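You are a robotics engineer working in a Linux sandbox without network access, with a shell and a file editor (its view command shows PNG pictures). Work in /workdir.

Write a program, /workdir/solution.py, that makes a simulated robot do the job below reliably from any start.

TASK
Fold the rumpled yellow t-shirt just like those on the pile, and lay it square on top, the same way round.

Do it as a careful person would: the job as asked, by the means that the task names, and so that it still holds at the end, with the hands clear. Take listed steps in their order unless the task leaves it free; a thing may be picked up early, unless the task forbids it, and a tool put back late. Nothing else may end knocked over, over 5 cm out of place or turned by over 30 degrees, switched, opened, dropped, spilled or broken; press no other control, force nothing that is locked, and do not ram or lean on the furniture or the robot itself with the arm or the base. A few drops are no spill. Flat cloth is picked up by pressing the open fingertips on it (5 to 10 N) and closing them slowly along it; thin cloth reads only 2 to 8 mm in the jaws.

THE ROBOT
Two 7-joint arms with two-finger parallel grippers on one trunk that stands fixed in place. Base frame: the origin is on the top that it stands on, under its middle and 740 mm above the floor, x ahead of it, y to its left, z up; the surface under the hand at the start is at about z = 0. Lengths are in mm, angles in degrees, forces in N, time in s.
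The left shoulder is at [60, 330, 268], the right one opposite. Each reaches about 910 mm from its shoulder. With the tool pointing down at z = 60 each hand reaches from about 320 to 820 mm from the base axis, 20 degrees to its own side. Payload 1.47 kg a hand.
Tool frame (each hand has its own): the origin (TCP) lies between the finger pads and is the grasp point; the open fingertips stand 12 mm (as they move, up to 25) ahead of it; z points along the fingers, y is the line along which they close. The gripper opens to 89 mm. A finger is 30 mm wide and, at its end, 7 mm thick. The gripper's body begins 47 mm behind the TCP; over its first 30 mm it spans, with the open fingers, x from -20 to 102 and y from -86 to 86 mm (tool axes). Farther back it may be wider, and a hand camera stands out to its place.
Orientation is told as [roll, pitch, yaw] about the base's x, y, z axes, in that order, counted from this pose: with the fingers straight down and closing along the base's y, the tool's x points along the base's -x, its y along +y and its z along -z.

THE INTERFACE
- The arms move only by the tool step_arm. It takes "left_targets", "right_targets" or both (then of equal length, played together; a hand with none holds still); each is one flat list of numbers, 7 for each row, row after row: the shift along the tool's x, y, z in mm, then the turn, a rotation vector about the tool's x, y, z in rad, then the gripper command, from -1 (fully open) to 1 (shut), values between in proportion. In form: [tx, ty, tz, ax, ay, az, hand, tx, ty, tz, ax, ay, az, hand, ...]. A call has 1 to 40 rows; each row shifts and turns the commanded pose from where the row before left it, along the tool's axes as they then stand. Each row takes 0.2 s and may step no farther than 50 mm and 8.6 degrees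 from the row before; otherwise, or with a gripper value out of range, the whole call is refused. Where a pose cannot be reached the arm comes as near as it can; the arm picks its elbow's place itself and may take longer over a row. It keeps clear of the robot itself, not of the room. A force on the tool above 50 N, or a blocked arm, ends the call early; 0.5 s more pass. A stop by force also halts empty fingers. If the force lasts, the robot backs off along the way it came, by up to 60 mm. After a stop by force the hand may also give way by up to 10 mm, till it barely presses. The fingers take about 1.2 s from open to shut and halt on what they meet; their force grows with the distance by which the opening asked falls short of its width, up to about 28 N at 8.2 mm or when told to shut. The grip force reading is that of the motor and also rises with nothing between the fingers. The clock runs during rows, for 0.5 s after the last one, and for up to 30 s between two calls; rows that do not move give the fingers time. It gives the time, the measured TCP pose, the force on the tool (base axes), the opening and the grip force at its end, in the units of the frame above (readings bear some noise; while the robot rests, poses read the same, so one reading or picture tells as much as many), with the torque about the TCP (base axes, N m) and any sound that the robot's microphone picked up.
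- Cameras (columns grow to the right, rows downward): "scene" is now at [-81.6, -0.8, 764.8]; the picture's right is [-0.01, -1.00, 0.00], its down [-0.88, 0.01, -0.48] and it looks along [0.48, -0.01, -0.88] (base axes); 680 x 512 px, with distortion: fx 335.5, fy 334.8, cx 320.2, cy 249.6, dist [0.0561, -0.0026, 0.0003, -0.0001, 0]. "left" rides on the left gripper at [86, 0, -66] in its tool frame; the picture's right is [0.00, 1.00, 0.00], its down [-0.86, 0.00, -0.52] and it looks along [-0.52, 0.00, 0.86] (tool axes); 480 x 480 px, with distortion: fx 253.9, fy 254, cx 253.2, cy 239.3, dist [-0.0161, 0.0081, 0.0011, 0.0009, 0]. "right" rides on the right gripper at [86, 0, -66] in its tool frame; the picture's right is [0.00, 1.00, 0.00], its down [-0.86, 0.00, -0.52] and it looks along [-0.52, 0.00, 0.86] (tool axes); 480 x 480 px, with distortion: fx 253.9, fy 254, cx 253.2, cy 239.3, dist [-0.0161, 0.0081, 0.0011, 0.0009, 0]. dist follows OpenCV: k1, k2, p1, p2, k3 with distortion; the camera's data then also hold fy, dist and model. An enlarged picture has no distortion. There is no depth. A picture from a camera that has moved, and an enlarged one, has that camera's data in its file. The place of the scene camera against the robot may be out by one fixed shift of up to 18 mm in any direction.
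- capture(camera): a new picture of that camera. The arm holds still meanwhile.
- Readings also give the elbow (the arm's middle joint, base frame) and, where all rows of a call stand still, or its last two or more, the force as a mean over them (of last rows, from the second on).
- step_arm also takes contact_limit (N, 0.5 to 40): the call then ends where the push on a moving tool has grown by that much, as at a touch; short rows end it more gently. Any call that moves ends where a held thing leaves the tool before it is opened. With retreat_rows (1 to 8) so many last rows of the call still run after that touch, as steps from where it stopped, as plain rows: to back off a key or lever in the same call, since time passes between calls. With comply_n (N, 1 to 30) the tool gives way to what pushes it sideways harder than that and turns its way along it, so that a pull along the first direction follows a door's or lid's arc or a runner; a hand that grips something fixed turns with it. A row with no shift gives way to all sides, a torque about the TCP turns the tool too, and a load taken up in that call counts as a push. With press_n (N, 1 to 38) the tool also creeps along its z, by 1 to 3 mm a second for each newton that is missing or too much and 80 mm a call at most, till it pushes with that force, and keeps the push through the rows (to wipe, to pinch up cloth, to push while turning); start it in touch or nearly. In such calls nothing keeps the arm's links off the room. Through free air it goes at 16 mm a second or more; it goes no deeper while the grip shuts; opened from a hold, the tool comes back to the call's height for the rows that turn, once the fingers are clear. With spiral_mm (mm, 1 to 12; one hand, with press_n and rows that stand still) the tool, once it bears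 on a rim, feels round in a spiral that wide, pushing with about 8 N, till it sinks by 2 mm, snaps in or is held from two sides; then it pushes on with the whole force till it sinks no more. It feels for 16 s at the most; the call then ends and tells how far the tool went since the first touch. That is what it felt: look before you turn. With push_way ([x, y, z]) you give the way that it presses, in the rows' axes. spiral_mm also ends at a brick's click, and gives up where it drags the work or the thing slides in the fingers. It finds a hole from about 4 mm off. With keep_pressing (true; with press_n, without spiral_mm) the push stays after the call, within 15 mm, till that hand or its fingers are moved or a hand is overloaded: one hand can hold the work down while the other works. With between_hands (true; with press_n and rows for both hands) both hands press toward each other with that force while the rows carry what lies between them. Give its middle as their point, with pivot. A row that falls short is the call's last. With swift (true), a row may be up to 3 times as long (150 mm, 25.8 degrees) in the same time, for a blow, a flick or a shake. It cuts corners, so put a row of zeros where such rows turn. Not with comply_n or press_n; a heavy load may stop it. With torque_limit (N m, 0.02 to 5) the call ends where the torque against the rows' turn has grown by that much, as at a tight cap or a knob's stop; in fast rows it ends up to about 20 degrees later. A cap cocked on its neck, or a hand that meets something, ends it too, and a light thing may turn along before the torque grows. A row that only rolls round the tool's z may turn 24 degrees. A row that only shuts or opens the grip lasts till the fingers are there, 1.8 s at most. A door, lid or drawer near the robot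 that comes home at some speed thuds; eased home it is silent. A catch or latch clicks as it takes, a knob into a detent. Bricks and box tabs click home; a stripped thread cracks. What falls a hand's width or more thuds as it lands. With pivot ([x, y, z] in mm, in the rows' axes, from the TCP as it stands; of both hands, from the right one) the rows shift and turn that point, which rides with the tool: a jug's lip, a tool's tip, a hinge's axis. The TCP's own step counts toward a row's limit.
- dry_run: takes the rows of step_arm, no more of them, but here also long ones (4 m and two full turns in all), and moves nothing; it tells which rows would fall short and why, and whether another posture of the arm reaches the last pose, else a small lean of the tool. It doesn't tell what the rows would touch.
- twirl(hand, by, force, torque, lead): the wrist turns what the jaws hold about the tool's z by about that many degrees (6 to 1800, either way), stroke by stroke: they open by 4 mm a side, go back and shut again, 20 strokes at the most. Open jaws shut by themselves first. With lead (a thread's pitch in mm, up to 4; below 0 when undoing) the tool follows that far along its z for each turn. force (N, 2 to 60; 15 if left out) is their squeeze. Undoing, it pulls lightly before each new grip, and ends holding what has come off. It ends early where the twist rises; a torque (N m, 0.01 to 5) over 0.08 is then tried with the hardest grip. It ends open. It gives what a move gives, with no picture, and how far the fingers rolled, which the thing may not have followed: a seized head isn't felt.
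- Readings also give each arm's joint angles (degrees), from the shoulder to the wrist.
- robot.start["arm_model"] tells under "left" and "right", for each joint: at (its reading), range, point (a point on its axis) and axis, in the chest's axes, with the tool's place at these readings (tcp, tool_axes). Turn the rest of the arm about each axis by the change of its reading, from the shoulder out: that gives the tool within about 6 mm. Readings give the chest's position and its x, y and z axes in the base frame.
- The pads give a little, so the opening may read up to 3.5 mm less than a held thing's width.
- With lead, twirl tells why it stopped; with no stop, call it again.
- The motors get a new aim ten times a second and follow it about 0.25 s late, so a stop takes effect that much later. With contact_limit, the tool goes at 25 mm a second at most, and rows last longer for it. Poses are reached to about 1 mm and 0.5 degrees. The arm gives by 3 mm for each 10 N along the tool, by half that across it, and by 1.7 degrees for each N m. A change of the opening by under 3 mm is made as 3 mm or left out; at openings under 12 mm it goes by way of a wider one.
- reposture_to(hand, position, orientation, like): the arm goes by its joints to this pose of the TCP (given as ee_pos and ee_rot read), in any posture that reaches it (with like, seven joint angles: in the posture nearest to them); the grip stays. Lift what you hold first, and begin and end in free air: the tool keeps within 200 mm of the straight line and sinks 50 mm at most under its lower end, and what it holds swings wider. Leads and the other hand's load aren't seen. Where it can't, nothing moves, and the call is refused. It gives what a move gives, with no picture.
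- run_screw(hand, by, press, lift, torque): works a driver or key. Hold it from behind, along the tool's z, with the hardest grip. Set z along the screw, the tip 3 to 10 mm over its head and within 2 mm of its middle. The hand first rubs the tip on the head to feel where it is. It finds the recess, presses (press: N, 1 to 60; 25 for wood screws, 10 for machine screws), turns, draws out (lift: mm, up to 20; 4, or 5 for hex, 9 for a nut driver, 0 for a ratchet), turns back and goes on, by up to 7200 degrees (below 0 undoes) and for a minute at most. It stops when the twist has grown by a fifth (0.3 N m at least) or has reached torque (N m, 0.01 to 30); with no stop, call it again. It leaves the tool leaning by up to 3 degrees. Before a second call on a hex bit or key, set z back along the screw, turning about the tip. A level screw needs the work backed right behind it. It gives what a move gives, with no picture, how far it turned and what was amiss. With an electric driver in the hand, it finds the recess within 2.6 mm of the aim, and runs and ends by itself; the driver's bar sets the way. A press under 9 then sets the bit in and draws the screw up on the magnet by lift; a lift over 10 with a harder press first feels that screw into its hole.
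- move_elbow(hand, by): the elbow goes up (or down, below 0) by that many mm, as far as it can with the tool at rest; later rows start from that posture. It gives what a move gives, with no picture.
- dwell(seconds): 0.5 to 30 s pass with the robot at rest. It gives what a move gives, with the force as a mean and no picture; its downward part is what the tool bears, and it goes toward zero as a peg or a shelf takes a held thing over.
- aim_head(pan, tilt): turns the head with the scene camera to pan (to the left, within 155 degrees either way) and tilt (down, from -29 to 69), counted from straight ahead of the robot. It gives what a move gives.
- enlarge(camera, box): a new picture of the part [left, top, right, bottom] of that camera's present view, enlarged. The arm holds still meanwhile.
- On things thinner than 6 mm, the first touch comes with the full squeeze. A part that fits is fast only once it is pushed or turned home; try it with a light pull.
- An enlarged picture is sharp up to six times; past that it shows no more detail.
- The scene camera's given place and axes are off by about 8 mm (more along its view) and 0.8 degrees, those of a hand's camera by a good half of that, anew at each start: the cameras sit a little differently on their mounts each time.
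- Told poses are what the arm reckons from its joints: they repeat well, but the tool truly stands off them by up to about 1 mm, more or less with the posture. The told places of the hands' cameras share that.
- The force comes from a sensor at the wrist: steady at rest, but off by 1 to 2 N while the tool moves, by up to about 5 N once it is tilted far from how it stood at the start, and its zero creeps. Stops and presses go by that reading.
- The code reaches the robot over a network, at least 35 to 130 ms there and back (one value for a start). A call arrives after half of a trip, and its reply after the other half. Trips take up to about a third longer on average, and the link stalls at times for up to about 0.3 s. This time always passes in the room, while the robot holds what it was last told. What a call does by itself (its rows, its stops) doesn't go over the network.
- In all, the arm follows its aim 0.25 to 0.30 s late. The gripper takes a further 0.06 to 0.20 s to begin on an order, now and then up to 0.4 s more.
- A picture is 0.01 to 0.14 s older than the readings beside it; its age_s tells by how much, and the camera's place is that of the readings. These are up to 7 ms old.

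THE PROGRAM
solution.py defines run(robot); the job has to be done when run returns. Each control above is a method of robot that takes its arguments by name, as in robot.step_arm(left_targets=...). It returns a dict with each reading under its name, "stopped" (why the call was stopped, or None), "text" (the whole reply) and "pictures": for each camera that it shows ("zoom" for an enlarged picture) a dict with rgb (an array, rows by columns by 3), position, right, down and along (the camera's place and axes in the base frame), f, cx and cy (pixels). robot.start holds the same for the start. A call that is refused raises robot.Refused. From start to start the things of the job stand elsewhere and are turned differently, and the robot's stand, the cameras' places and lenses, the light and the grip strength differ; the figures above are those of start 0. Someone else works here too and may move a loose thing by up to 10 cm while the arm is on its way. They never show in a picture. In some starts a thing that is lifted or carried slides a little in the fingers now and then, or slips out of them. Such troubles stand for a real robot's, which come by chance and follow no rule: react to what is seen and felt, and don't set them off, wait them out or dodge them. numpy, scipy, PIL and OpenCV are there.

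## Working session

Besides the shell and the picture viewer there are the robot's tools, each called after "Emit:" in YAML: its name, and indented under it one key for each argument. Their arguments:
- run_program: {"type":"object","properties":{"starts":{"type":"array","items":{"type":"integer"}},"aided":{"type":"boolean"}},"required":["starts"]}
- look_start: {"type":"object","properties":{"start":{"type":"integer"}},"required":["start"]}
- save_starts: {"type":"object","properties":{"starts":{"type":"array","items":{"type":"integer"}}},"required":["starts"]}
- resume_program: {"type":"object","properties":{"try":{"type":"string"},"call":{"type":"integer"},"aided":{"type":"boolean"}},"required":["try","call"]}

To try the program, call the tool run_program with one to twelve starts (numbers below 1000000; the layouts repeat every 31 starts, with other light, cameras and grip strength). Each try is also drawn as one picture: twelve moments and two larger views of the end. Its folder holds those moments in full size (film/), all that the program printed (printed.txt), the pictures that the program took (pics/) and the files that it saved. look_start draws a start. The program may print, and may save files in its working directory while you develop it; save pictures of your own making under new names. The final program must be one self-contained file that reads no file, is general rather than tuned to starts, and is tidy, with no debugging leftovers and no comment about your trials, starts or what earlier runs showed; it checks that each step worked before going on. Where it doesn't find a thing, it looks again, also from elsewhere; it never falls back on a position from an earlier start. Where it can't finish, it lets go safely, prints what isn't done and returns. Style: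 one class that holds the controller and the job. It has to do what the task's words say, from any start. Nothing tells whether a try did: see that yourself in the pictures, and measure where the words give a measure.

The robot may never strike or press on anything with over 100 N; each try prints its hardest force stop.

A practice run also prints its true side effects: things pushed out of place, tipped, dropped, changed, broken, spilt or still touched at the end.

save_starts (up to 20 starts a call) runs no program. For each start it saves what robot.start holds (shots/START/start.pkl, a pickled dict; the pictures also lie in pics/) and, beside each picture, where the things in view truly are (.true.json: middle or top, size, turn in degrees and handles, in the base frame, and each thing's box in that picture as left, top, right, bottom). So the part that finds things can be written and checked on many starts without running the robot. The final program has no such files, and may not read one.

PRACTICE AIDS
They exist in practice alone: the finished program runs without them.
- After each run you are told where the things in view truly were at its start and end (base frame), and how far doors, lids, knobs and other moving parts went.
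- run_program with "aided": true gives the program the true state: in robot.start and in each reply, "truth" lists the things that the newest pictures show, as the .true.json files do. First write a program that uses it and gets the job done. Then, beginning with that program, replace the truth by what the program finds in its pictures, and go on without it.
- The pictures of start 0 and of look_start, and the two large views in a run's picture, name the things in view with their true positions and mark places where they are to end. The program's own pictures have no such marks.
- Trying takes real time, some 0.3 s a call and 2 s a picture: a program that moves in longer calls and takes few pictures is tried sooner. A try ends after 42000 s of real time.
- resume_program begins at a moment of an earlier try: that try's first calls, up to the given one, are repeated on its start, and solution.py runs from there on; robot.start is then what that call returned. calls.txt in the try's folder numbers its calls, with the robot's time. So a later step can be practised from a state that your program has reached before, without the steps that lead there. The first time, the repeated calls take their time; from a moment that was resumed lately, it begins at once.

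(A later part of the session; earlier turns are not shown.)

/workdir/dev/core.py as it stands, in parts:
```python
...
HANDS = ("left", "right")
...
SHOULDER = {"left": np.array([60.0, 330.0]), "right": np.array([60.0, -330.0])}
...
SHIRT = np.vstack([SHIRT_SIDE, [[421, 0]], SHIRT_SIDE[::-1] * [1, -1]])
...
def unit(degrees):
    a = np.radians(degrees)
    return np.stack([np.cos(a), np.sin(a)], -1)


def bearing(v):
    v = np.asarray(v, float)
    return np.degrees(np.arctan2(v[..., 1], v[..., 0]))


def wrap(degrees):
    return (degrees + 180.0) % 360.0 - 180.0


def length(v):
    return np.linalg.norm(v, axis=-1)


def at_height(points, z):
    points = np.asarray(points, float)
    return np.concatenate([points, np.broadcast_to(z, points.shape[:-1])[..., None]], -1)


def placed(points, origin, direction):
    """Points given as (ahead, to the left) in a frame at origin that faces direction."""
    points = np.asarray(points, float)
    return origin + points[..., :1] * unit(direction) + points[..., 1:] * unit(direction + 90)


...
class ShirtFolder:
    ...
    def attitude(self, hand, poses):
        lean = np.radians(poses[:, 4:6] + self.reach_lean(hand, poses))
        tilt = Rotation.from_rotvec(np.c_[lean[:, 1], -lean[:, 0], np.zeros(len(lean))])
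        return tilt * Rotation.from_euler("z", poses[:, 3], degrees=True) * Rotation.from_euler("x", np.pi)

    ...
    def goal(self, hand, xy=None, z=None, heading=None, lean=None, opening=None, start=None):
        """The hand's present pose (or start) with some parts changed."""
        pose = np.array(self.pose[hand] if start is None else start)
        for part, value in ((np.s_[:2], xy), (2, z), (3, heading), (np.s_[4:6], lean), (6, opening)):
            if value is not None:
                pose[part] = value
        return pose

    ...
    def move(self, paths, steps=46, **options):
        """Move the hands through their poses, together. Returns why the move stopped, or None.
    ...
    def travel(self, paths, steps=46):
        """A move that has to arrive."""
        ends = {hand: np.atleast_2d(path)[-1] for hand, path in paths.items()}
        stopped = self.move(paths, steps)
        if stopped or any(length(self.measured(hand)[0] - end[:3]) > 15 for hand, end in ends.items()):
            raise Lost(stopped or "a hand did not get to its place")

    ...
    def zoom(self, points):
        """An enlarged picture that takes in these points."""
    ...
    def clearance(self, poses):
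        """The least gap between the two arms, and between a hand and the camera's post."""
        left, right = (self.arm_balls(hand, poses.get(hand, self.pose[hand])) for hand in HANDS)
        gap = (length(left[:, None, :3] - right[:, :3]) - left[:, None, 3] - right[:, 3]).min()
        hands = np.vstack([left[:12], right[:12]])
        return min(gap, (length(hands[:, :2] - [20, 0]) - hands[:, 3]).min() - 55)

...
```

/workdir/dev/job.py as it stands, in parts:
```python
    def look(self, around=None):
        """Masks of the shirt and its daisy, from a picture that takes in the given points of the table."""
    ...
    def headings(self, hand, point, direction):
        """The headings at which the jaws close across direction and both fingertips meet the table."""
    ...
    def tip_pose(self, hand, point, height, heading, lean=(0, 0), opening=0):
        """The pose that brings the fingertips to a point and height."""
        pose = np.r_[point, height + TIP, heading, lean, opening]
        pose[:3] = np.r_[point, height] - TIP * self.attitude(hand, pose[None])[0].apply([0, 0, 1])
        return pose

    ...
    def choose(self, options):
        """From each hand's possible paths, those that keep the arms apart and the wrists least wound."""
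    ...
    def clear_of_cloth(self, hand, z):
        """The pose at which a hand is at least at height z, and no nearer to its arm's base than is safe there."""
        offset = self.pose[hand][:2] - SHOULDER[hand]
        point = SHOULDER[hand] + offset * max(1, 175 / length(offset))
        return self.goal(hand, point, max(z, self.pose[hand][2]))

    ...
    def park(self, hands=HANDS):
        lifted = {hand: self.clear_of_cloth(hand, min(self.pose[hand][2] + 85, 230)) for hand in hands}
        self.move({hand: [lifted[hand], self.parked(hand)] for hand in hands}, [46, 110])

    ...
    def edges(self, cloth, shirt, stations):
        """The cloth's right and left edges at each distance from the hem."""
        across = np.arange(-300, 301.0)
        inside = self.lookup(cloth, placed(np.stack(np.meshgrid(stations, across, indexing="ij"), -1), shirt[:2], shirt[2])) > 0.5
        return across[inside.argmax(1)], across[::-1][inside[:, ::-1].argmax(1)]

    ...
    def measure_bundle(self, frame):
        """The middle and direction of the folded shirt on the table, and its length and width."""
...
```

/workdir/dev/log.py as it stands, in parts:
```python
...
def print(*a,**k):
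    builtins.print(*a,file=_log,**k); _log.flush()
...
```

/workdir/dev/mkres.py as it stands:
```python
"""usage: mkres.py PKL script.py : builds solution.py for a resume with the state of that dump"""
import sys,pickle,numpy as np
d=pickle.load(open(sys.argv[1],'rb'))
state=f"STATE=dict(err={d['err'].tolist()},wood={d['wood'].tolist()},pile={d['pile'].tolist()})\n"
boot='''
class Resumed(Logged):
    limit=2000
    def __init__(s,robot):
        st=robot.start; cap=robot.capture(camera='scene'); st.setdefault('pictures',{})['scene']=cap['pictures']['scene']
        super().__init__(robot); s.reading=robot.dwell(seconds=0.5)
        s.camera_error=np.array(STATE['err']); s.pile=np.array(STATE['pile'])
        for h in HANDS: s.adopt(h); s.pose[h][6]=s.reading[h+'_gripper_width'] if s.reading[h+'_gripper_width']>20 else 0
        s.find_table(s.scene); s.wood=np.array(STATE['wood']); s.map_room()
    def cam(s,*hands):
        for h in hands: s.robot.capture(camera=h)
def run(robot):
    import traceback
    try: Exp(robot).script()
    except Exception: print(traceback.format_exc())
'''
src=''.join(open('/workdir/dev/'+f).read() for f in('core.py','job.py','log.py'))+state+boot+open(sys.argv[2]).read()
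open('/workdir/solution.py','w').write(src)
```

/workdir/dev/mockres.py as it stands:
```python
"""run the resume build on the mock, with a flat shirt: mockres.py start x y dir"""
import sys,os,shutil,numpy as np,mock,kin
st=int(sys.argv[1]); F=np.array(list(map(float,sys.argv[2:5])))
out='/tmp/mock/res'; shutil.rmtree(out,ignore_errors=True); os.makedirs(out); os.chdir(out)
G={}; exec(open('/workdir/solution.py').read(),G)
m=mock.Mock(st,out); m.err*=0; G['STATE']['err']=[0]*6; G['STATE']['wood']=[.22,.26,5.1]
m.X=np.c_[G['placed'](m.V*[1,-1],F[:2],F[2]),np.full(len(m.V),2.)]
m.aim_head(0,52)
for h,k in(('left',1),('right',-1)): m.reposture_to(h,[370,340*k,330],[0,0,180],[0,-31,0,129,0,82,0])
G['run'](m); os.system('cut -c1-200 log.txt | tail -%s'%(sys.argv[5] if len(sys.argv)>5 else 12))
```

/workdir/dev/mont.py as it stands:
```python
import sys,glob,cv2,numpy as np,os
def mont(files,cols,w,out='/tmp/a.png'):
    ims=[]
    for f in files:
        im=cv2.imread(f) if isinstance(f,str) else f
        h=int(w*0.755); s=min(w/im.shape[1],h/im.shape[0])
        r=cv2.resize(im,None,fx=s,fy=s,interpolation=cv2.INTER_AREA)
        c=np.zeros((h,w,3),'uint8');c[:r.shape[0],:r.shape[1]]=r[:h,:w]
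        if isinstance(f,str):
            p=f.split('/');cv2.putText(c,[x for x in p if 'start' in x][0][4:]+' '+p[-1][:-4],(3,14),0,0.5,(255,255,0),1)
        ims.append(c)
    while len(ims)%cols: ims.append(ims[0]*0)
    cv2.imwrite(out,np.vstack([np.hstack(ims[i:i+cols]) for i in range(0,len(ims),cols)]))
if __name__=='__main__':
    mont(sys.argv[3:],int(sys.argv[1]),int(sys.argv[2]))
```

View /tmp/a.png

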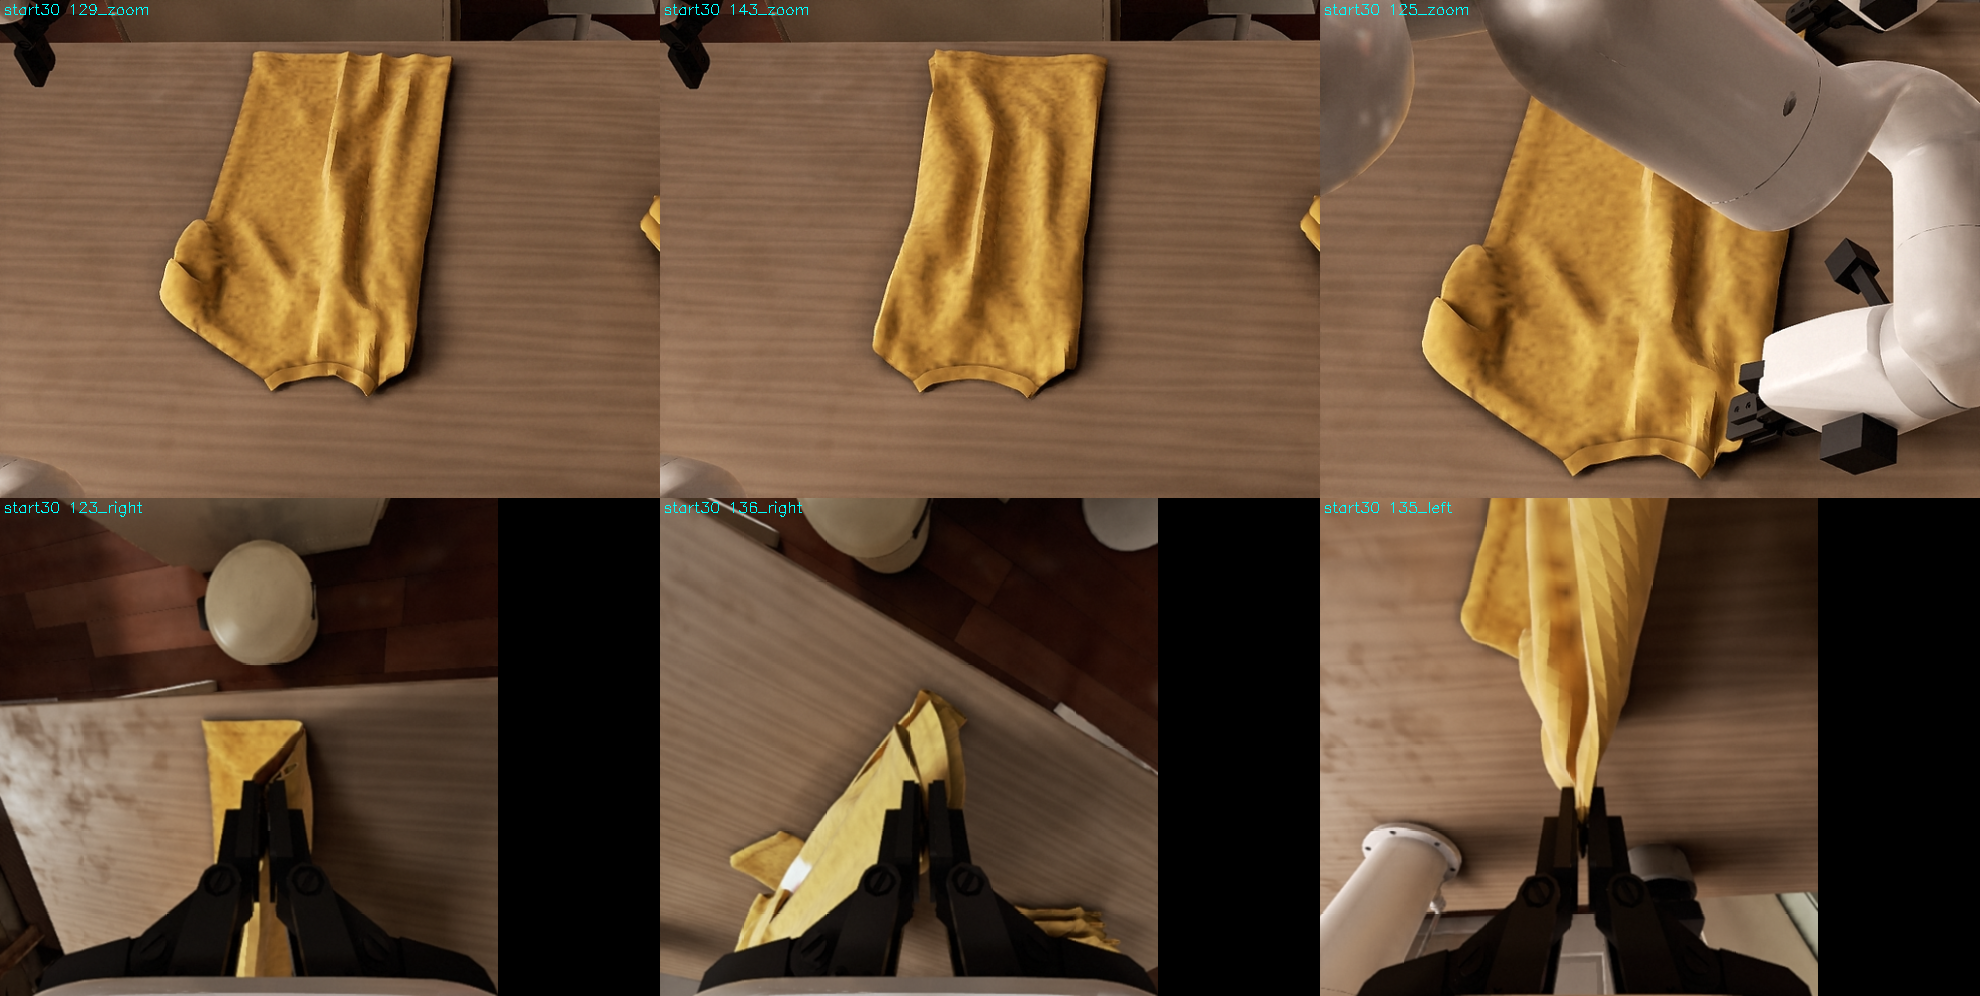

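```bash
cd /workdir/dev; cat > x2.py <<'EOF'
class Exp(Resumed):
    def pinch(s,poses,hover=90):
        paths={}
        for hand,pose in poses.items():
            back=-s.attitude(hand,pose[None])[0].apply([0,0,1])
            up=lambda d:np.r_[pose[:3]+[0,0,d],pose[3:]]
            paths[hand]=[s.clear_of_cloth(hand,hover),s.goal(hand,z=hover,start=pose),up(14),pose]
        s.travel(paths,[60,100,36,14])
        rows={h:[s.goal(h,z=s.pose[h][2]-0.2*(i%2==0),opening=f*p[6]) for i,f in enumerate((1,1,.8,.6,.4,.2,0,0,0))] for h,p in poses.items()}
        s.move(rows,press_n=7)
    def withdraw(s,hands,opening,d=45):
        s.move({h:[s.goal(h,z=s.pose[h][2]+k*0.5*opening/2*np.sin(np.radians(length(s.pose[h][4:6]))),opening=opening) for k in (1,2,2.02)] for h in hands})
        P={}
        for h in hands:
            p=s.pose[h].copy(); p[:3]-=d*s.attitude(h,p[None])[0].apply([0,0,1]); P[h]=p
        s.move(P,20); s.park(hands)
    def under(s,F,side,stations,c=92,W=50,H=170,lean=45,over=0):
        out=unit(F[2]+90*side); pts=placed([[x,c*side] for x in stations],F[:2],F[2]); al=unit(bearing(pts[1]-pts[0]))
        plans=[]
        for order in(HANDS,HANDS[::-1]):
            opt={}
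            for h,p,k in zip(order,pts,(-1,1)):
                q=p+4*k*al
                opt[h]=[[s.tip_pose(h,p,6,hd,(0,0),W),s.tip_pose(h,q-30*out,30,hd),s.tip_pose(h,q-(H-20)*out,H-20,hd),
                         s.tip_pose(h,q-(70-over)*out,58,hd,-lean/2*out),s.tip_pose(h,q-(14-over)*out,14,hd,-lean*out)] for hd in s.headings(h,p,F[2])]
            plans.append(s.choose(opt))
        cost,P=min(plans,key=lambda p:p[0]); print('under',side,cost)
        s.pinch({h:p[0] for h,p in P.items()})
        s.travel({h:p[1:] for h,p in P.items()},[30,30,22,22])
        s.withdraw(HANDS,24)
        cloth,_=s.look(placed(SHIRT,F[:2],F[2])); print('edges',*s.edges(cloth,F,np.arange(30.,391,30)),sep='\n')
        return cloth
    def cross(s,F,cloth,c=212,W=50,lean=40):
        r,l=s.edges(cloth,F,np.array([c*1.]));pts=placed([[c,l[0]-17],[c,r[0]+17]],F[:2],F[2]); out=-unit(F[2]); al=unit(bearing(pts[1]-pts[0]))
        plans=[]
        for order in(HANDS,HANDS[::-1]):
            opt={}
            for h,p,k in zip(order,pts,(-1,1)):
                q=p+3*k*al; a=-12*k*al
                opt[h]=[[s.tip_pose(h,p,9,hd,a,W),s.tip_pose(h,q-10*out,50,hd,a),s.tip_pose(h,q-110*out,235,hd,a),s.tip_pose(h,q-205*out,225,hd,a),
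                         s.tip_pose(h,q-190*out,190,hd,a),s.tip_pose(h,q-70*out,66,hd,a-lean/2*out),s.tip_pose(h,q-14*out,20,hd,a-lean*out)] for hd in s.headings(h,p,F[2]+90)]
            plans.append(s.choose(opt))
        cost,P=min(plans,key=lambda p:p[0]); print('cross',cost)
        s.pinch({h:p[0] for h,p in P.items()})
        s.travel({h:p[1:4] for h,p in P.items()},30)
        s.zoom(at_height(placed(SHIRT[[1,4,8,11,13]],F[:2],F[2]),np.array([0,250,250,0,250]))); s.cam(*HANDS)
        s.travel({h:p[4:] for h,p in P.items()},22)
        s.withdraw(HANDS,30)
    def carry(s,B,size,W=40):
        loc=np.array([[size[0]/2-62,size[1]/2-17],[-size[0]/2+26,size[1]/2-17]]); top=s.pile[3]+8
        turn=wrap(s.pile[2]-B[2]); out=unit(s.pile[2]+90); opt={}
        for h,l,k in zip(HANDS,loc,(1,-1)):
            p=placed(l,B[:2],B[2]); inw=-unit(B[2]+90); o=[]
            for hd in s.headings(h,p,B[2]+90):
                a=lambda d:-12*k*unit(d)
                path=[s.tip_pose(h,p,12,hd,a(B[2]),W),s.tip_pose(h,p+20*inw,50,hd,a(B[2])),s.tip_pose(h,p+110*inw,200,hd,a(B[2]))]
                q=placed(l,s.pile[:2],s.pile[2]); c0=placed([loc[:,0].mean(),loc[0,1]-110],B[:2],B[2]); c1=placed([loc[:,0].mean(),loc[0,1]-165],s.pile[:2],s.pile[2])
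                for f in(.25,.5,.75,1):
                    d=B[2]+f*turn; c=c0+f*(c1-c0)
                    path.append(s.tip_pose(h,placed([l[0]-loc[:,0].mean()+3*k,0],c,d),280,hd+f*turn,a(d)))
                q=q+3*k*unit(s.pile[2])
                path+=[s.tip_pose(h,q-160*out,top+165,hd+turn,a(d)),s.tip_pose(h,q-40*out,top+40,hd+turn,a(d)),s.tip_pose(h,q,top+10,hd+turn,a(d))]
                o.append(path)
            opt[h]=o
        cost,P=s.choose(opt); print('carry',cost,[round(s.clearance({h:P[h][i] for h in HANDS})) for i in range(10)])
        s.pinch({h:p[0] for h,p in P.items()})
        s.travel({h:p[1:5] for h,p in P.items()},30)
        s.zoom(at_height(P['left'][4][:2]+250*unit(np.arange(0,360,45)),np.array([0,300]*4))); s.cam(*HANDS)
        s.travel({h:p[5:7] for h,p in P.items()},30)
        s.travel({h:p[7:] for h,p in P.items()},22)
        s.withdraw(HANDS,W)
        s.zoom(at_height(s.pile[:2]+200*unit(np.arange(0,360,45)),top))
    def script(s):
        F=np.array([669,98,175.])
        s.under(F,1,(14,392),88,over=12)
        cloth=s.under(F,-1,(14,392),80,over=4)
        s.cross(F,cloth)
        s.carry(*s.measure_bundle(F))
EOF
python3 mkres.py ../runs/009_start30/L11.pkl x2.py; python3 mockres.py 30 669 98 175 1000 | grep -v "^  \|^t="
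```

```text
edge 0.5 438 442.5
edge 90.5 284 601.5
edge 180.5 0 1.5
edge 270.5 293 589.5
place [280.  96.   0.] 94 [ 53.  50.  44. 117.  80. 132. 111.]
under 1 65.61615647676928
zoom ([[683.0, 251.0, 2.0], [671.0, 58.0, 2.0], [354.0, 379.0, 2.0], [317.0, 143.0, 2.0]], [252.0, 129.0, 2.0], 0)
dump L01
edges
[-154. -156. -157. -159. -158. -159. -159. -160. -210. -227. -247. -208.
 -140.]
[89. 84. 77. 77. 78. 72. 71. 76. 74. 75. 80. 74. 71.]
under -1 150.95969936277737
zoom ([[674.0, 110.0, 6.0], [670.0, 60.0, 2.0], [340.0, 144.0, 2.0], [319.0, 152.0, 2.0]], [267.0, 128.0, 4.0], 0)
dump L02
edges
[-73. -68. -69. -68. -64. -67. -68. -66. -69. -72. -68. -73. -47.]
[89. 86. 79. 78. 78. 74. 73. 78. 76. 75. 80. 74. 71.]
cross 159.51193127710974
zoom ([[245.0, 215.0, 22.0], [226.0, 61.0, 21.0], [233.0, 189.0, 42.0], [228.0, 107.0, 56.0]], [239.0, 123.0, 43.0], 0)
zoom ([[275.0, 196.0, 2.0], [281.0, 73.0, 2.0], [274.0, 183.0, 2.0], [285.0, 86.0, 2.0]], [265.0, 118.0, 2.0], 0)
dump L03
bundle [361.  116.5 175. ] [211. 201.]
carry 517.6402183235226 [22, 41, 41, 47, 47, 47, 53, 52, 41, 35]
zoom ([[396.0, -64.0, 31.0], [388.0, -44.0, 259.0], [407.0, -74.0, 2.0], [398.0, -41.0, 181.0]], [367.0, -42.0, 215.0], 0)
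zoom ([[409.0, -335.0, 64.0], [402.0, -248.0, 64.0], [422.0, -318.0, 64.0], [441.0, -327.0, 64.0]], [417.0, -298.0, 64.0], 0)
```

Emit:
resume_program:
  try: "009_start30"
  call: 86
  aided: true

```text
start 30: the program ran to its end; ended at 320 s after 39 calls; force stops 0; side effects: none; picture: runs/012_start30/film.png
truly, at the start (base frame, mm): daisy t-shirt middle [351.0, 123.0, 26.0], its own corners (two of the hem, then the upper outer ends) [[370.0, 122.0, 1.0], [320.0, 166.0, 1.0], [288.0, 194.0, 5.0], [436.0, 73.0, 1.0]], the middle of its top edge [316.0, 232.0, 1.0], 24% lying open; folded daisy t-shirt middle [367.0, -325.0, 52.0], turned -63.0 degrees; folded daisy t-shirt middle [369.0, -323.0, 31.0], turned -61.0 degrees; folded daisy t-shirt middle [368.0, -331.0, 10.0], turned -64.0 degrees
truly, at the end (base frame, mm): daisy t-shirt middle [347.0, -341.0, 76.0], its own corners (two of the hem, then the upper outer ends) [[297.0, -287.0, 64.0], [281.0, -364.0, 74.0], [412.0, -265.0, 63.0], [487.0, -336.0, 67.0]], the middle of its top edge [461.0, -289.0, 65.0], 33% lying open; folded daisy t-shirt middle [367.0, -325.0, 52.0], turned -63.0 degrees; folded daisy t-shirt middle [369.0, -323.0, 31.0], turned -61.0 degrees; folded daisy t-shirt middle [368.0, -331.0, 10.0], turned -64.0 degrees
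```

```bash
cd /workdir; cat > dev/show.py <<'EOF'
"""show.py RUNDIR cols width [slice]: montage of the pictures that are not plain scene captures"""
import sys,glob;sys.path.insert(0,'/workdir/dev')
from mont import mont
F=[f for f in sorted(glob.glob(f'/workdir/runs/{sys.argv[1]}/pics/*.png')) if 'scene' not in f and '000_' not in f]
mont(eval('F['+(sys.argv[4] if len(sys.argv)>4 else ':')+']'),int(sys.argv[2]),int(sys.argv[3]))
EOF
cut -c1-170 runs/012_start30/log.txt | tail -90; python3 dev/show.py 012_start30 4 500 1:
```

```text
t=239.3  rows=3 
     l [261, -1, 68, -5, 4, 45, 24] at [261.4, -1.0, 68.1] miss 0.6 F [-0.5, 0.4, -0.2] w 23.5 0.1 q [41, 36, 33, 106, -31, 91, 84]
     r [645, -37, 65, -6, 4, 45, 24] at [645.0, -36.9, 65.9] miss 0.7 F [-0.4, -0.1, 0.5] w 23.9 0.0 q [-12, 47, 36, 98, 35, 32, -12]
t=242.3 {'swift': True} rows=7 
     l [370, 340, 330, 0, 0, 0, 50] at [371.2, 338.1, 330.8] miss 2.4 F [0.1, 0.2, -0.2] w 50.0 0.1 q [11, -33, -9, 130, -5, 83, 4]
     r [370, -340, 330, 0, 0, 0, 50] at [371.6, -339.9, 331.7] miss 2.3 F [-0.1, 0.1, 0.1] w 50.4 0.1 q [-29, -35, 20, 129, 11, 84, -14]
zoom ([[674.0, 250.0, 2.0], [658.0, 51.0, 1.0], [321.0, 160.0, 2.0], [379.0, 261.0, 1.0]], [245.0, 117.0, 2.0], 0.69)
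dump L01
edges
[-148. -148. -147. -149. -148. -149. -149. -148. -168. -171. -174. -164.
 -120.]
[104. 102. 103. 101. 100.  99.  97.  94.  94.  95.  96. 102.  97.]
under -1 150.91969936277738
t=245.5 {'swift': True} rows=11 
     r [655, 173, 29, 27, 0, 0, 50] at [656.5, 173.6, 30.4] miss 2.2 F [-0.3, -0.1, 1.9] w 50.4 0.1 q [25, 72, 33, 49, -40, 48, 28]
     l [285, 212, 31, -5, 0, 0, 50] at [284.8, 211.2, 30.3] miss 1.0 F [-0.2, 0.4, -0.1] w 50.0 0.1 q [23, -14, 6, 172, 4, 23, 20]
t=254.8 {'press_n': 7} rows=9 
     r [656, 174, 30, 27, 0, -1, 0] at [658.9, 173.6, 30.2] miss 2.4 F [-0.5, -1.2, 7.2] w 3.6 21.5 q [25, 72, 33, 50, -40, 46, 29]
     l [285, 212, 30, -5, 0, 0, 0] at [286.1, 210.0, 27.2] miss 3.7 F [-0.3, -0.2, 7.5] w 3.6 28.1 q [23, -14, 6, 172, 4, 21, 20]
t=260.1  rows=19 
     r [651, 173, 33, 27, -4, -45, 0] at [649.6, 174.5, 31.8] miss 2.3 F [-1.0, -0.7, 4.0] w 3.1 20.5 q [44, 77, 14, 36, -54, 63, 42]
     l [282, 219, 31, -5, -4, -45, 0] at [280.7, 221.6, 29.5] miss 3.4 F [0.1, -0.1, 0.0] w 3.6 28.0 q [51, -5, -56, 167, 63, 46, -67]
t=261.4  rows=3 
     l [281, 222, 38, -5, -4, -45, 24] at [280.8, 221.6, 37.8] miss 0.3 F [0.0, 0.1, -0.2] w 23.5 0.0 q [51, -10, -58, 168, 57, 43, -62]
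     r [651, 173, 42, 27, -4, -45, 24] at [649.1, 174.2, 36.2] miss 6.0 F [0.0, -0.3, 1.3] w 24.4 0.0 q [44, 76, 14, 37, -54, 63, 42]
t=263.4  rows=3 
     l [284, 253, 70, -5, -4, -45, 24] at [283.4, 253.0, 69.5] miss 0.7 F [0.0, -0.2, 0.0] w 23.5 0.0 q [34, -22, -52, 169, 35, 47, -48]
     r [624, 183, 73, 28, -4, -45, 24] at [624.3, 182.5, 71.8] miss 1.0 F [-0.2, 0.1, 0.2] w 24.4 0.1 q [45, 71, 16, 39, -51, 68, 41]
t=266.6 {'swift': True} rows=8 
     l [370, 340, 330, 0, 0, 0, 50] at [370.3, 339.4, 330.4] miss 0.8 F [-0.3, 0.0, -0.2] w 50.0 0.0 q [10, -33, -9, 130, -5, 83, 4]
     r [370, -340, 330, 0, 0, 0, 50] at [369.6, -339.3, 329.5] miss 0.9 F [-0.3, 0.0, 0.2] w 50.0 0.0 q [-5, -33, 2, 130, 1, 83, -3]
zoom ([[658.0, 160.0, 2.0], [658.0, 59.0, 2.0], [326.0, 165.0, 1.0], [316.0, 96.0, 5.0]], [245.0, 132.0, 2.0], 0.52)
dump L02
edges
[ -82.  -84.  -84.  -86.  -86.  -86.  -87.  -88.  -91.  -94.  -96. -100.
  -97.]
[95. 96. 97. 97. 96. 97. 95. 95. 96. 95. 98. 98. 91.]
cross 67.51662524974618
t=270.3 {'swift': True} rows=9 
     r [451, 34, 33, 85, 1, 12, 50] at [450.0, 33.3, 34.0] miss 1.2 F [-0.2, 0.2, 0.6] w 50.0 0.1 q [24, 26, 18, 122, 3, 24, -48]
     l [464, 191, 33, 85, -1, -12, 50] at [463.7, 190.9, 31.9] miss 1.3 F [-0.1, 0.2, 0.2] w 50.0 0.3 q [8, 13, 8, 139, 21, 28, 82]
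t=274.6 {'press_n': 7} rows=9 
     r [451, 34, 33, 85, 1, 12, 0] at [452.0, 36.7, 29.4] miss 4.7 F [-0.4, 0.1, 8.1] w 4.4 27.9 q [24, 27, 17, 122, 2, 24, -48]
     l [464, 191, 33, 85, -1, -12, 0] at [466.4, 189.1, 28.8] miss 5.0 F [-0.6, 1.1, 7.0] w 4.0 27.1 q [8, 14, 8, 139, 22, 27, 82]
t=278.9  rows=14 
     r [246, 49, 249, 85, 1, 12, 0] at [245.1, 47.2, 244.2] miss 5.1 F [-0.1, 0.5, 0.1] w 4.4 27.9 q [30, -21, 29, 135, 19, 54, -37]
     l [260, 212, 249, 85, -1, -12, 0] at [259.6, 213.4, 247.8] miss 1.9 F [0.0, -0.1, -0.3] w 4.0 28.0 q [8, -56, 7, 156, 19, 79, 94]
zoom ([[262.0, 175.0, 32.0], [253.0, 73.0, 36.0], [237.0, 103.0, 50.0], [250.0, 135.0, 70.0]], [222.0, 141.0, 32.0], 0.13)
t=283.9  rows=15 
     r [452, 31, 38, 85, -39, 15, 0] at [452.3, 32.1, 39.0] miss 1.4 F [-0.1, 0.2, 0.4] w 4.0 27.7 q [16, 48, 18, 86, 20, 75, -63]
     l [466, 194, 38, 85, -41, -8, 0] at [462.9, 194.1, 34.9] miss 4.7 F [-0.5, 0.0, 0.5] w 3.6 27.8 q [5, 39, 7, 98, 11, 83, 91]
t=285.1  rows=3 
     l [463, 194, 45, 85, -41, -9, 30] at [463.6, 194.6, 44.7] miss 0.9 F [-0.3, 0.3, 0.2] w 29.6 0.0 q [5, 38, 7, 97, 11, 84, 92]
     r [452, 31, 48, 85, -39, 15, 30] at [452.3, 31.5, 49.0] miss 0.9 F [-0.1, 0.0, 0.0] w 30.0 0.1 q [16, 47, 18, 86, 20, 76, -63]
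t=286.4  rows=3 
     l [492, 200, 78, 85, -41, -9, 30] at [492.8, 201.3, 78.3] miss 1.2 F [-0.8, 0.2, -0.2] w 29.6 0.1 q [4, 40, 6, 88, 10, 92, 92]
     r [480, 20, 82, 85, -39, 15, 30] at [480.2, 21.2, 83.1] miss 1.8 F [-0.2, 0.0, 0.0] w 30.0 0.0 q [15, 48, 18, 78, 18, 83, -62]
t=289.4 {'swift': True} rows=7 
     l [370, 340, 330, 0, 0, 0, 50] at [372.7, 340.3, 329.6] miss 2.7 F [-0.1, 0.5, -0.1] w 50.0 0.1 q [-2, -32, 0, 130, 0, 83, -2]
     r [370, -340, 330, 0, 0, 0, 50] at [371.4, -339.0, 329.9] miss 1.7 F [-0.1, -0.1, 0.4] w 50.4 0.1 q [-5, -33, 2, 130, 1, 83, -3]
zoom ([[285.0, 165.0, 2.0], [288.0, 55.0, 3.0], [277.0, 89.0, 2.0], [304.0, 128.0, 10.0]], [254.0, 130.0, 2.0], 0.33)
dump L03
bundle [366. 119. 180.] [228. 234.]
carry 442.7440122366892 [39, 58, 58, 64, 64, 64, 68, 67, 53, 47]
t=293.7 {'swift': True} rows=10 
     l [309, 19, 36, 90, 12, 0, 40] at [308.0, 20.1, 36.2] miss 1.4 F [-0.1, 0.5, 1.0] w 38.9 0.0 q [-51, -21, 112, 149, 27, 20, 128]
     r [459, 19, 36, 90, -12, 0, 40] at [459.1, 19.9, 36.9] miss 1.3 F [-0.2, 0.1, 0.4] w 40.3 0.0 q [21, 34, 20, 104, -5, 53, -48]
t=302.2 {'press_n': 7} rows=9 
     l [309, 19, 36, 90, 12, 0, 0] at [311.0, 18.0, 33.2] miss 3.5 F [3.3, -0.2, 7.4] w 7.1 22.2 q [-53, -22, 114, 148, 28, 19, 127]
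     r [459, 19, 36, 90, -12, 0, 0] at [455.6, 21.9, 27.5] miss 9.4 F [-3.8, -1.5, 7.9] w 8.4 5.2 q [21, 35, 20, 104, -5, 52, -48]
t=307.1  rows=21 
     l [362, -57, 304, 13, 3, -12, 0] at [360.8, -56.8, 301.5] miss 2.7 F [1.2, -4.8, -0.3] w 5.7 18.8 q [11, -8, 36, 115, 13, 61, 56]
     r [398, -209, 304, 13, -3, 12, 0] at [395.8, -206.6, 300.9] miss 4.3 F [-1.4, 5.3, 0.6] w 2.1 21.8 q [5, -24, 6, 129, 15, 76, -6]
zoom ([[394.0, -122.0, 2.0], [380.0, -56.0, 242.0], [384.0, -22.0, 238.0], [397.0, -113.0, 12.0]], [377.0, 1.0, 199.0], 0.13)
t=310.9  rows=11 
     l [439, -348, 300, -63, -11, -5, 0] at [433.7, -347.5, 296.0] miss 7.0 F [-4.1, -2.2, -0.3] w 4.8 27.7 q [37, 50, 43, 54, -22, 55, 3]
     r [306, -429, 304, -63, 11, 5, 0] at [304.7, -429.6, 301.0] miss 3.4 F [4.1, 2.6, 0.3] w 2.1 21.1 q [-26, -51, -4, 147, 7, 76, 34]
t=314.4  rows=14 
     l [372, -212, 97, -63, -11, -5, 0] at [366.9, -212.2, 95.5] miss 4.9 F [-3.2, -2.5, 2.4] w 4.8 27.6 q [25, 47, 43, 85, -20, 60, 5]
     r [238, -280, 97, -63, 11, 5, 0] at [239.4, -280.6, 95.0] miss 2.8 F [3.3, 1.5, 1.0] w 2.1 21.3 q [-4, -56, 24, 179, 26, 59, 59]
t=315.7  rows=3 
     l [372, -212, 101, -63, -11, -5, 40] at [370.3, -209.5, 97.6] miss 4.4 F [-0.4, 0.3, -0.3] w 39.7 0.0 q [25, 47, 43, 84, -20, 60, 5]
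     r [239, -281, 99, -64, 11, 5, 40] at [237.9, -280.5, 98.4] miss 1.7 F [-0.2, -0.1, 0.3] w 39.9 0.1 q [-4, -56, 24, 178, 25, 61, 59]
t=317.0  rows=3 
     l [379, -205, 142, -63, -11, -6, 40] at [378.6, -205.4, 141.3] miss 0.4 F [-0.3, 0.8, -0.2] w 39.7 0.2 q [24, 44, 44, 82, -18, 66, 4]
     r [241, -282, 144, -64, 11, 5, 40] at [239.9, -281.7, 143.6] miss 1.5 F [-0.1, 0.1, 0.4] w 39.9 0.1 q [-7, -63, 20, 173, 21, 71, 59]
t=319.8 {'swift': True} rows=8 
     l [370, 340, 330, 0, 0, 0, 50] at [369.9, 339.4, 330.9] miss 1.1 F [-0.3, 0.3, -0.3] w 49.6 0.1 q [-23, -34, 16, 130, 9, 84, -11]
     r [370, -340, 330, 0, 0, 0, 50] at [370.6, -338.4, 327.8] miss 2.8 F [-0.2, -0.2, 0.6] w 51.2 0.0 q [3, -32, -3, 130, -2, 83, 0]
zoom ([[297.0, -287.0, 64.0], [281.0, -364.0, 74.0], [412.0, -265.0, 63.0], [487.0, -336.0, 67.0]], [461.0, -289.0, 65.0], 0.33)
```

View /tmp/a.png

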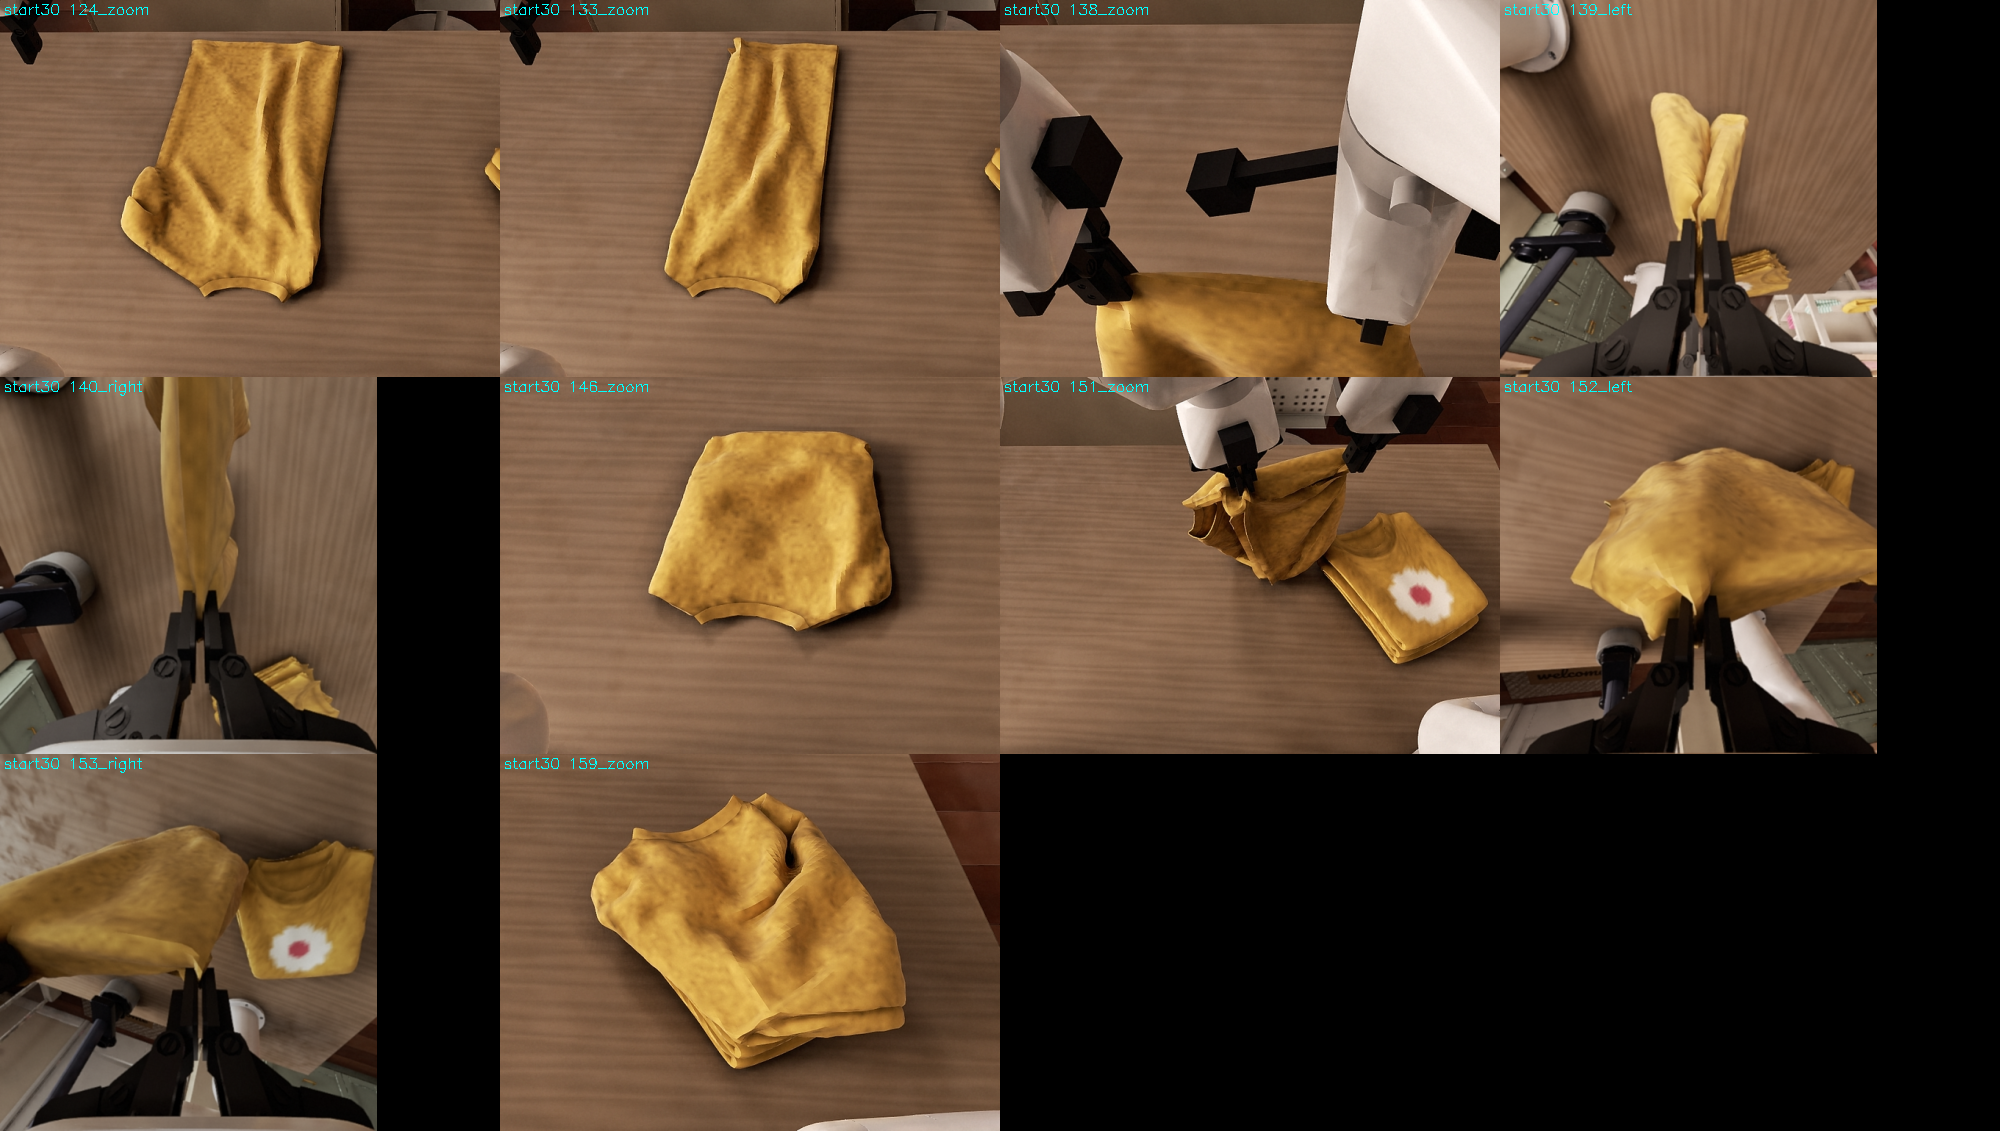

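```bash
cd /workdir; ls -la --time-style=full-iso runs/01[012]_start30/*.{pkl,py,txt} | awk '{print $7,$9}'; cat runs/012_start30/calls.txt | tail -42 | tr '\n' ';'; nproc; uptime; ps aux --sort=-%cpu | head -5; python3 dev/mont.py 2 800 runs/012_start30/pics/{133,146}_zoom.png
```

```text
00:00:00.000000000 runs/010_start30/calls.txt
04:56:45.172497192 runs/010_start30/log.txt
03:50:40.643838182 runs/010_start30/printed.txt
03:50:40.136981199 runs/010_start30/solution.py
05:11:01.678445034 runs/011_start30/L01.pkl
05:17:51.255044809 runs/011_start30/L02.pkl
00:00:00.000000000 runs/011_start30/calls.txt
05:17:51.256440334 runs/011_start30/log.txt
05:03:04.321516411 runs/011_start30/printed.txt
05:03:03.790193848 runs/011_start30/solution.py
05:29:33.530695393 runs/012_start30/L01.pkl
05:36:18.161662229 runs/012_start30/L02.pkl
05:41:42.895309750 runs/012_start30/L03.pkl
00:00:00.000000000 runs/012_start30/calls.txt
05:52:36.992346666 runs/012_start30/log.txt
05:22:08.628428776 runs/012_start30/printed.txt
05:22:08.150347602 runs/012_start30/solution.py
84 215.6 s step_arm;85 218.6 s step_arm;86 218.7 s enlarge;87 218.9 s capture;88 220.1 s dwell;89 223.1 s step_arm;90 232.0 s step_arm;91 236.6 s step_arm;92 237.9 s step_arm;93 239.3 s step_arm;94 242.3 s step_arm;95 242.4 s enlarge;96 245.5 s step_arm;97 254.8 s step_arm;98 260.1 s step_arm;99 261.4 s step_arm;100 263.4 s step_arm;101 266.6 s step_arm;102 266.8 s enlarge;103 270.3 s step_arm;104 274.6 s step_arm;105 278.9 s step_arm;106 279.0 s enlarge;107 279.1 s capture;108 279.3 s capture;109 283.9 s step_arm;110 285.1 s step_arm;111 286.4 s step_arm;112 289.4 s step_arm;113 289.5 s enlarge;114 293.7 s step_arm;115 302.2 s step_arm;116 307.1 s step_arm;117 307.2 s enlarge;118 307.4 s capture;119 307.5 s capture;120 310.9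 s step_arm;121 314.4 s step_arm;122 315.7 s step_arm;123 317.0 s step_arm;124 319.8 s step_arm;125 320.0 s enlarge;2
 05:53:49 up  9:30,  0 users,  load average: 0.13, 0.04, 0.01
USER       PID %CPU %MEM    VSZ   RSS TTY      STAT START   TIME COMMAND
root         1  0.3  0.3  65764 13672 ?        S<Ll Dec30   2:09 /process_api --firecracker-init --addr 0.0.0.0:2024 --max-ws-buffer-size 32768 --block-local-connections --log-vsock-port 5002 --control-vsock-port 5001 --listen-vsock-port 2024 --tcp-readiness-only --auth-required
root      4238  0.2  0.0      0     0 ?        I    04:56   0:09 [kdamond.0]
root      4548  0.0  0.0      0     0 ?        I    05:53   0:00 [kworker/1:0-mm_percpu_wq]
```

View /tmp/a.png

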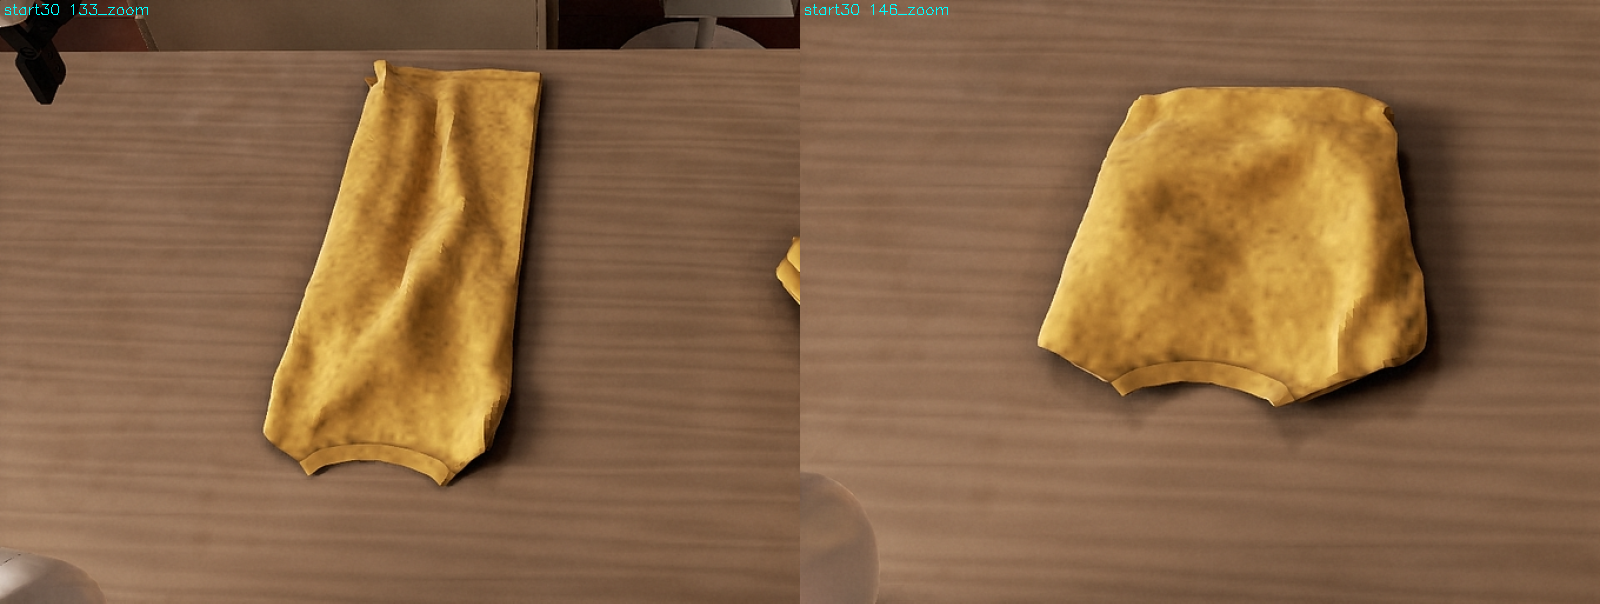

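```bash
cd /workdir/dev; python3 - <<'EOF'
s=open('x2.py').read()
a=s.index("    def cross(")
s=s[:a]+'''    def cross(s,F,cloth,c=212,W=50,inset=38):
        r,l=s.edges(cloth,F,np.array([c*1.]));pts=placed([[c,l[0]-inset],[c,r[0]+inset]],F[:2],F[2]); out=-unit(F[2]); al=unit(bearing(pts[1]-pts[0]))
        opt={}
        for h,p,k,lean in zip(HANDS[::-1],pts,(-1,1),(-10,40)):
            q=p+2*k*al; a=-18*k*al; hd=bearing(k*al); hd=bearing(p-SHOULDER[h])+wrap(hd-bearing(p-SHOULDER[h]))
            opt[h]=[[s.tip_pose(h,p,11,hd,a,W),s.tip_pose(h,q-10*out,50,hd,a),s.tip_pose(h,q-70*out,225,hd,a),s.tip_pose(h,q-205*out,225,hd,a),
                     s.tip_pose(h,q-190*out,190,hd,a),s.tip_pose(h,q-70*out,66,hd,a-lean/2*out),s.tip_pose(h,q-14*out,20,hd,a-lean*out)]]
        cost,P=s.choose(opt); print('cross',cost,s.clearance({h:p[0] for h,p in P.items()}))
        s.pinch({h:p[0] for h,p in P.items()})
        s.travel({h:p[1:3] for h,p in P.items()},40)
        s.zoom(at_height(P['left'][2][:2]+[0,-50]+150*unit(np.arange(0,360,45)),np.array([0,250]*4))); s.cam(*HANDS)
        s.travel({h:p[3:] for h,p in P.items()},[40,30,30,24])
        s.withdraw(HANDS,30)
    def script(s):
        F=np.array([669,98,175.])
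        s.under(F,1,(14,392),80,over=14,H=180)
        cloth=s.under(F,-1,(14,392),76,over=4,H=175)
        s.cross(F,cloth)
        s.measure_bundle(F)
'''
open('x3.py','w').write(s)
EOF
python3 mkres.py ../runs/009_start30/L11.pkl x3.py; python3 mockres.py 30 669 98 175 1000 | grep -v "^  \|^t=" | tail -8
```

```text
edges
[-72. -68. -69. -66. -62. -65. -66. -62. -67. -70. -68. -71. -47.]
[81. 80. 79. 77. 76. 76. 75. 76. 76. 79. 80. 80. 81.]
cross 219.93075375291477 8.200259744844452
zoom ([[385.0, 196.0, 21.0], [374.0, 71.0, 20.0], [388.0, 126.0, 55.0], [393.0, 86.0, 56.0]], [413.0, 120.0, 42.0], 0)
zoom ([[312.0, 188.0, 25.0], [297.0, 53.0, 2.0], [306.0, 138.0, 2.0], [302.0, 87.0, 2.0]], [262.0, 138.0, 2.0], 0)
dump L03
bundle [365.  116.7 171. ] [226. 174.]
```

Emit:
resume_program:
  try: "009_start30"
  call: 86
  aided: true

```text
start 30: the program ran to its end; ended at 288 s after 27 calls; force stops 0; side effects: none; picture: runs/013_start30/film.png
truly, at the start (base frame, mm): daisy t-shirt middle [351.0, 123.0, 26.0], its own corners (two of the hem, then the upper outer ends) [[370.0, 122.0, 1.0], [320.0, 166.0, 1.0], [288.0, 194.0, 5.0], [436.0, 73.0, 1.0]], the middle of its top edge [316.0, 232.0, 1.0], 24% lying open; folded daisy t-shirt middle [367.0, -325.0, 52.0], turned -63.0 degrees; folded daisy t-shirt middle [369.0, -323.0, 31.0], turned -61.0 degrees; folded daisy t-shirt middle [368.0, -331.0, 10.0], turned -64.0 degrees
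truly, at the end (base frame, mm): daisy t-shirt middle [364.0, 113.0, 16.0], its own corners (two of the hem, then the upper outer ends) [[275.0, 151.0, 5.0], [286.0, 84.0, 9.0], [310.0, 150.0, 13.0], [289.0, 107.0, 17.0]], the middle of its top edge [262.0, 111.0, 2.0], 28% lying open; folded daisy t-shirt middle [367.0, -325.0, 52.0], turned -63.0 degrees; folded daisy t-shirt middle [369.0, -323.0, 31.0], turned -61.0 degrees; folded daisy t-shirt middle [368.0, -331.0, 10.0], turned -64.0 degrees
```

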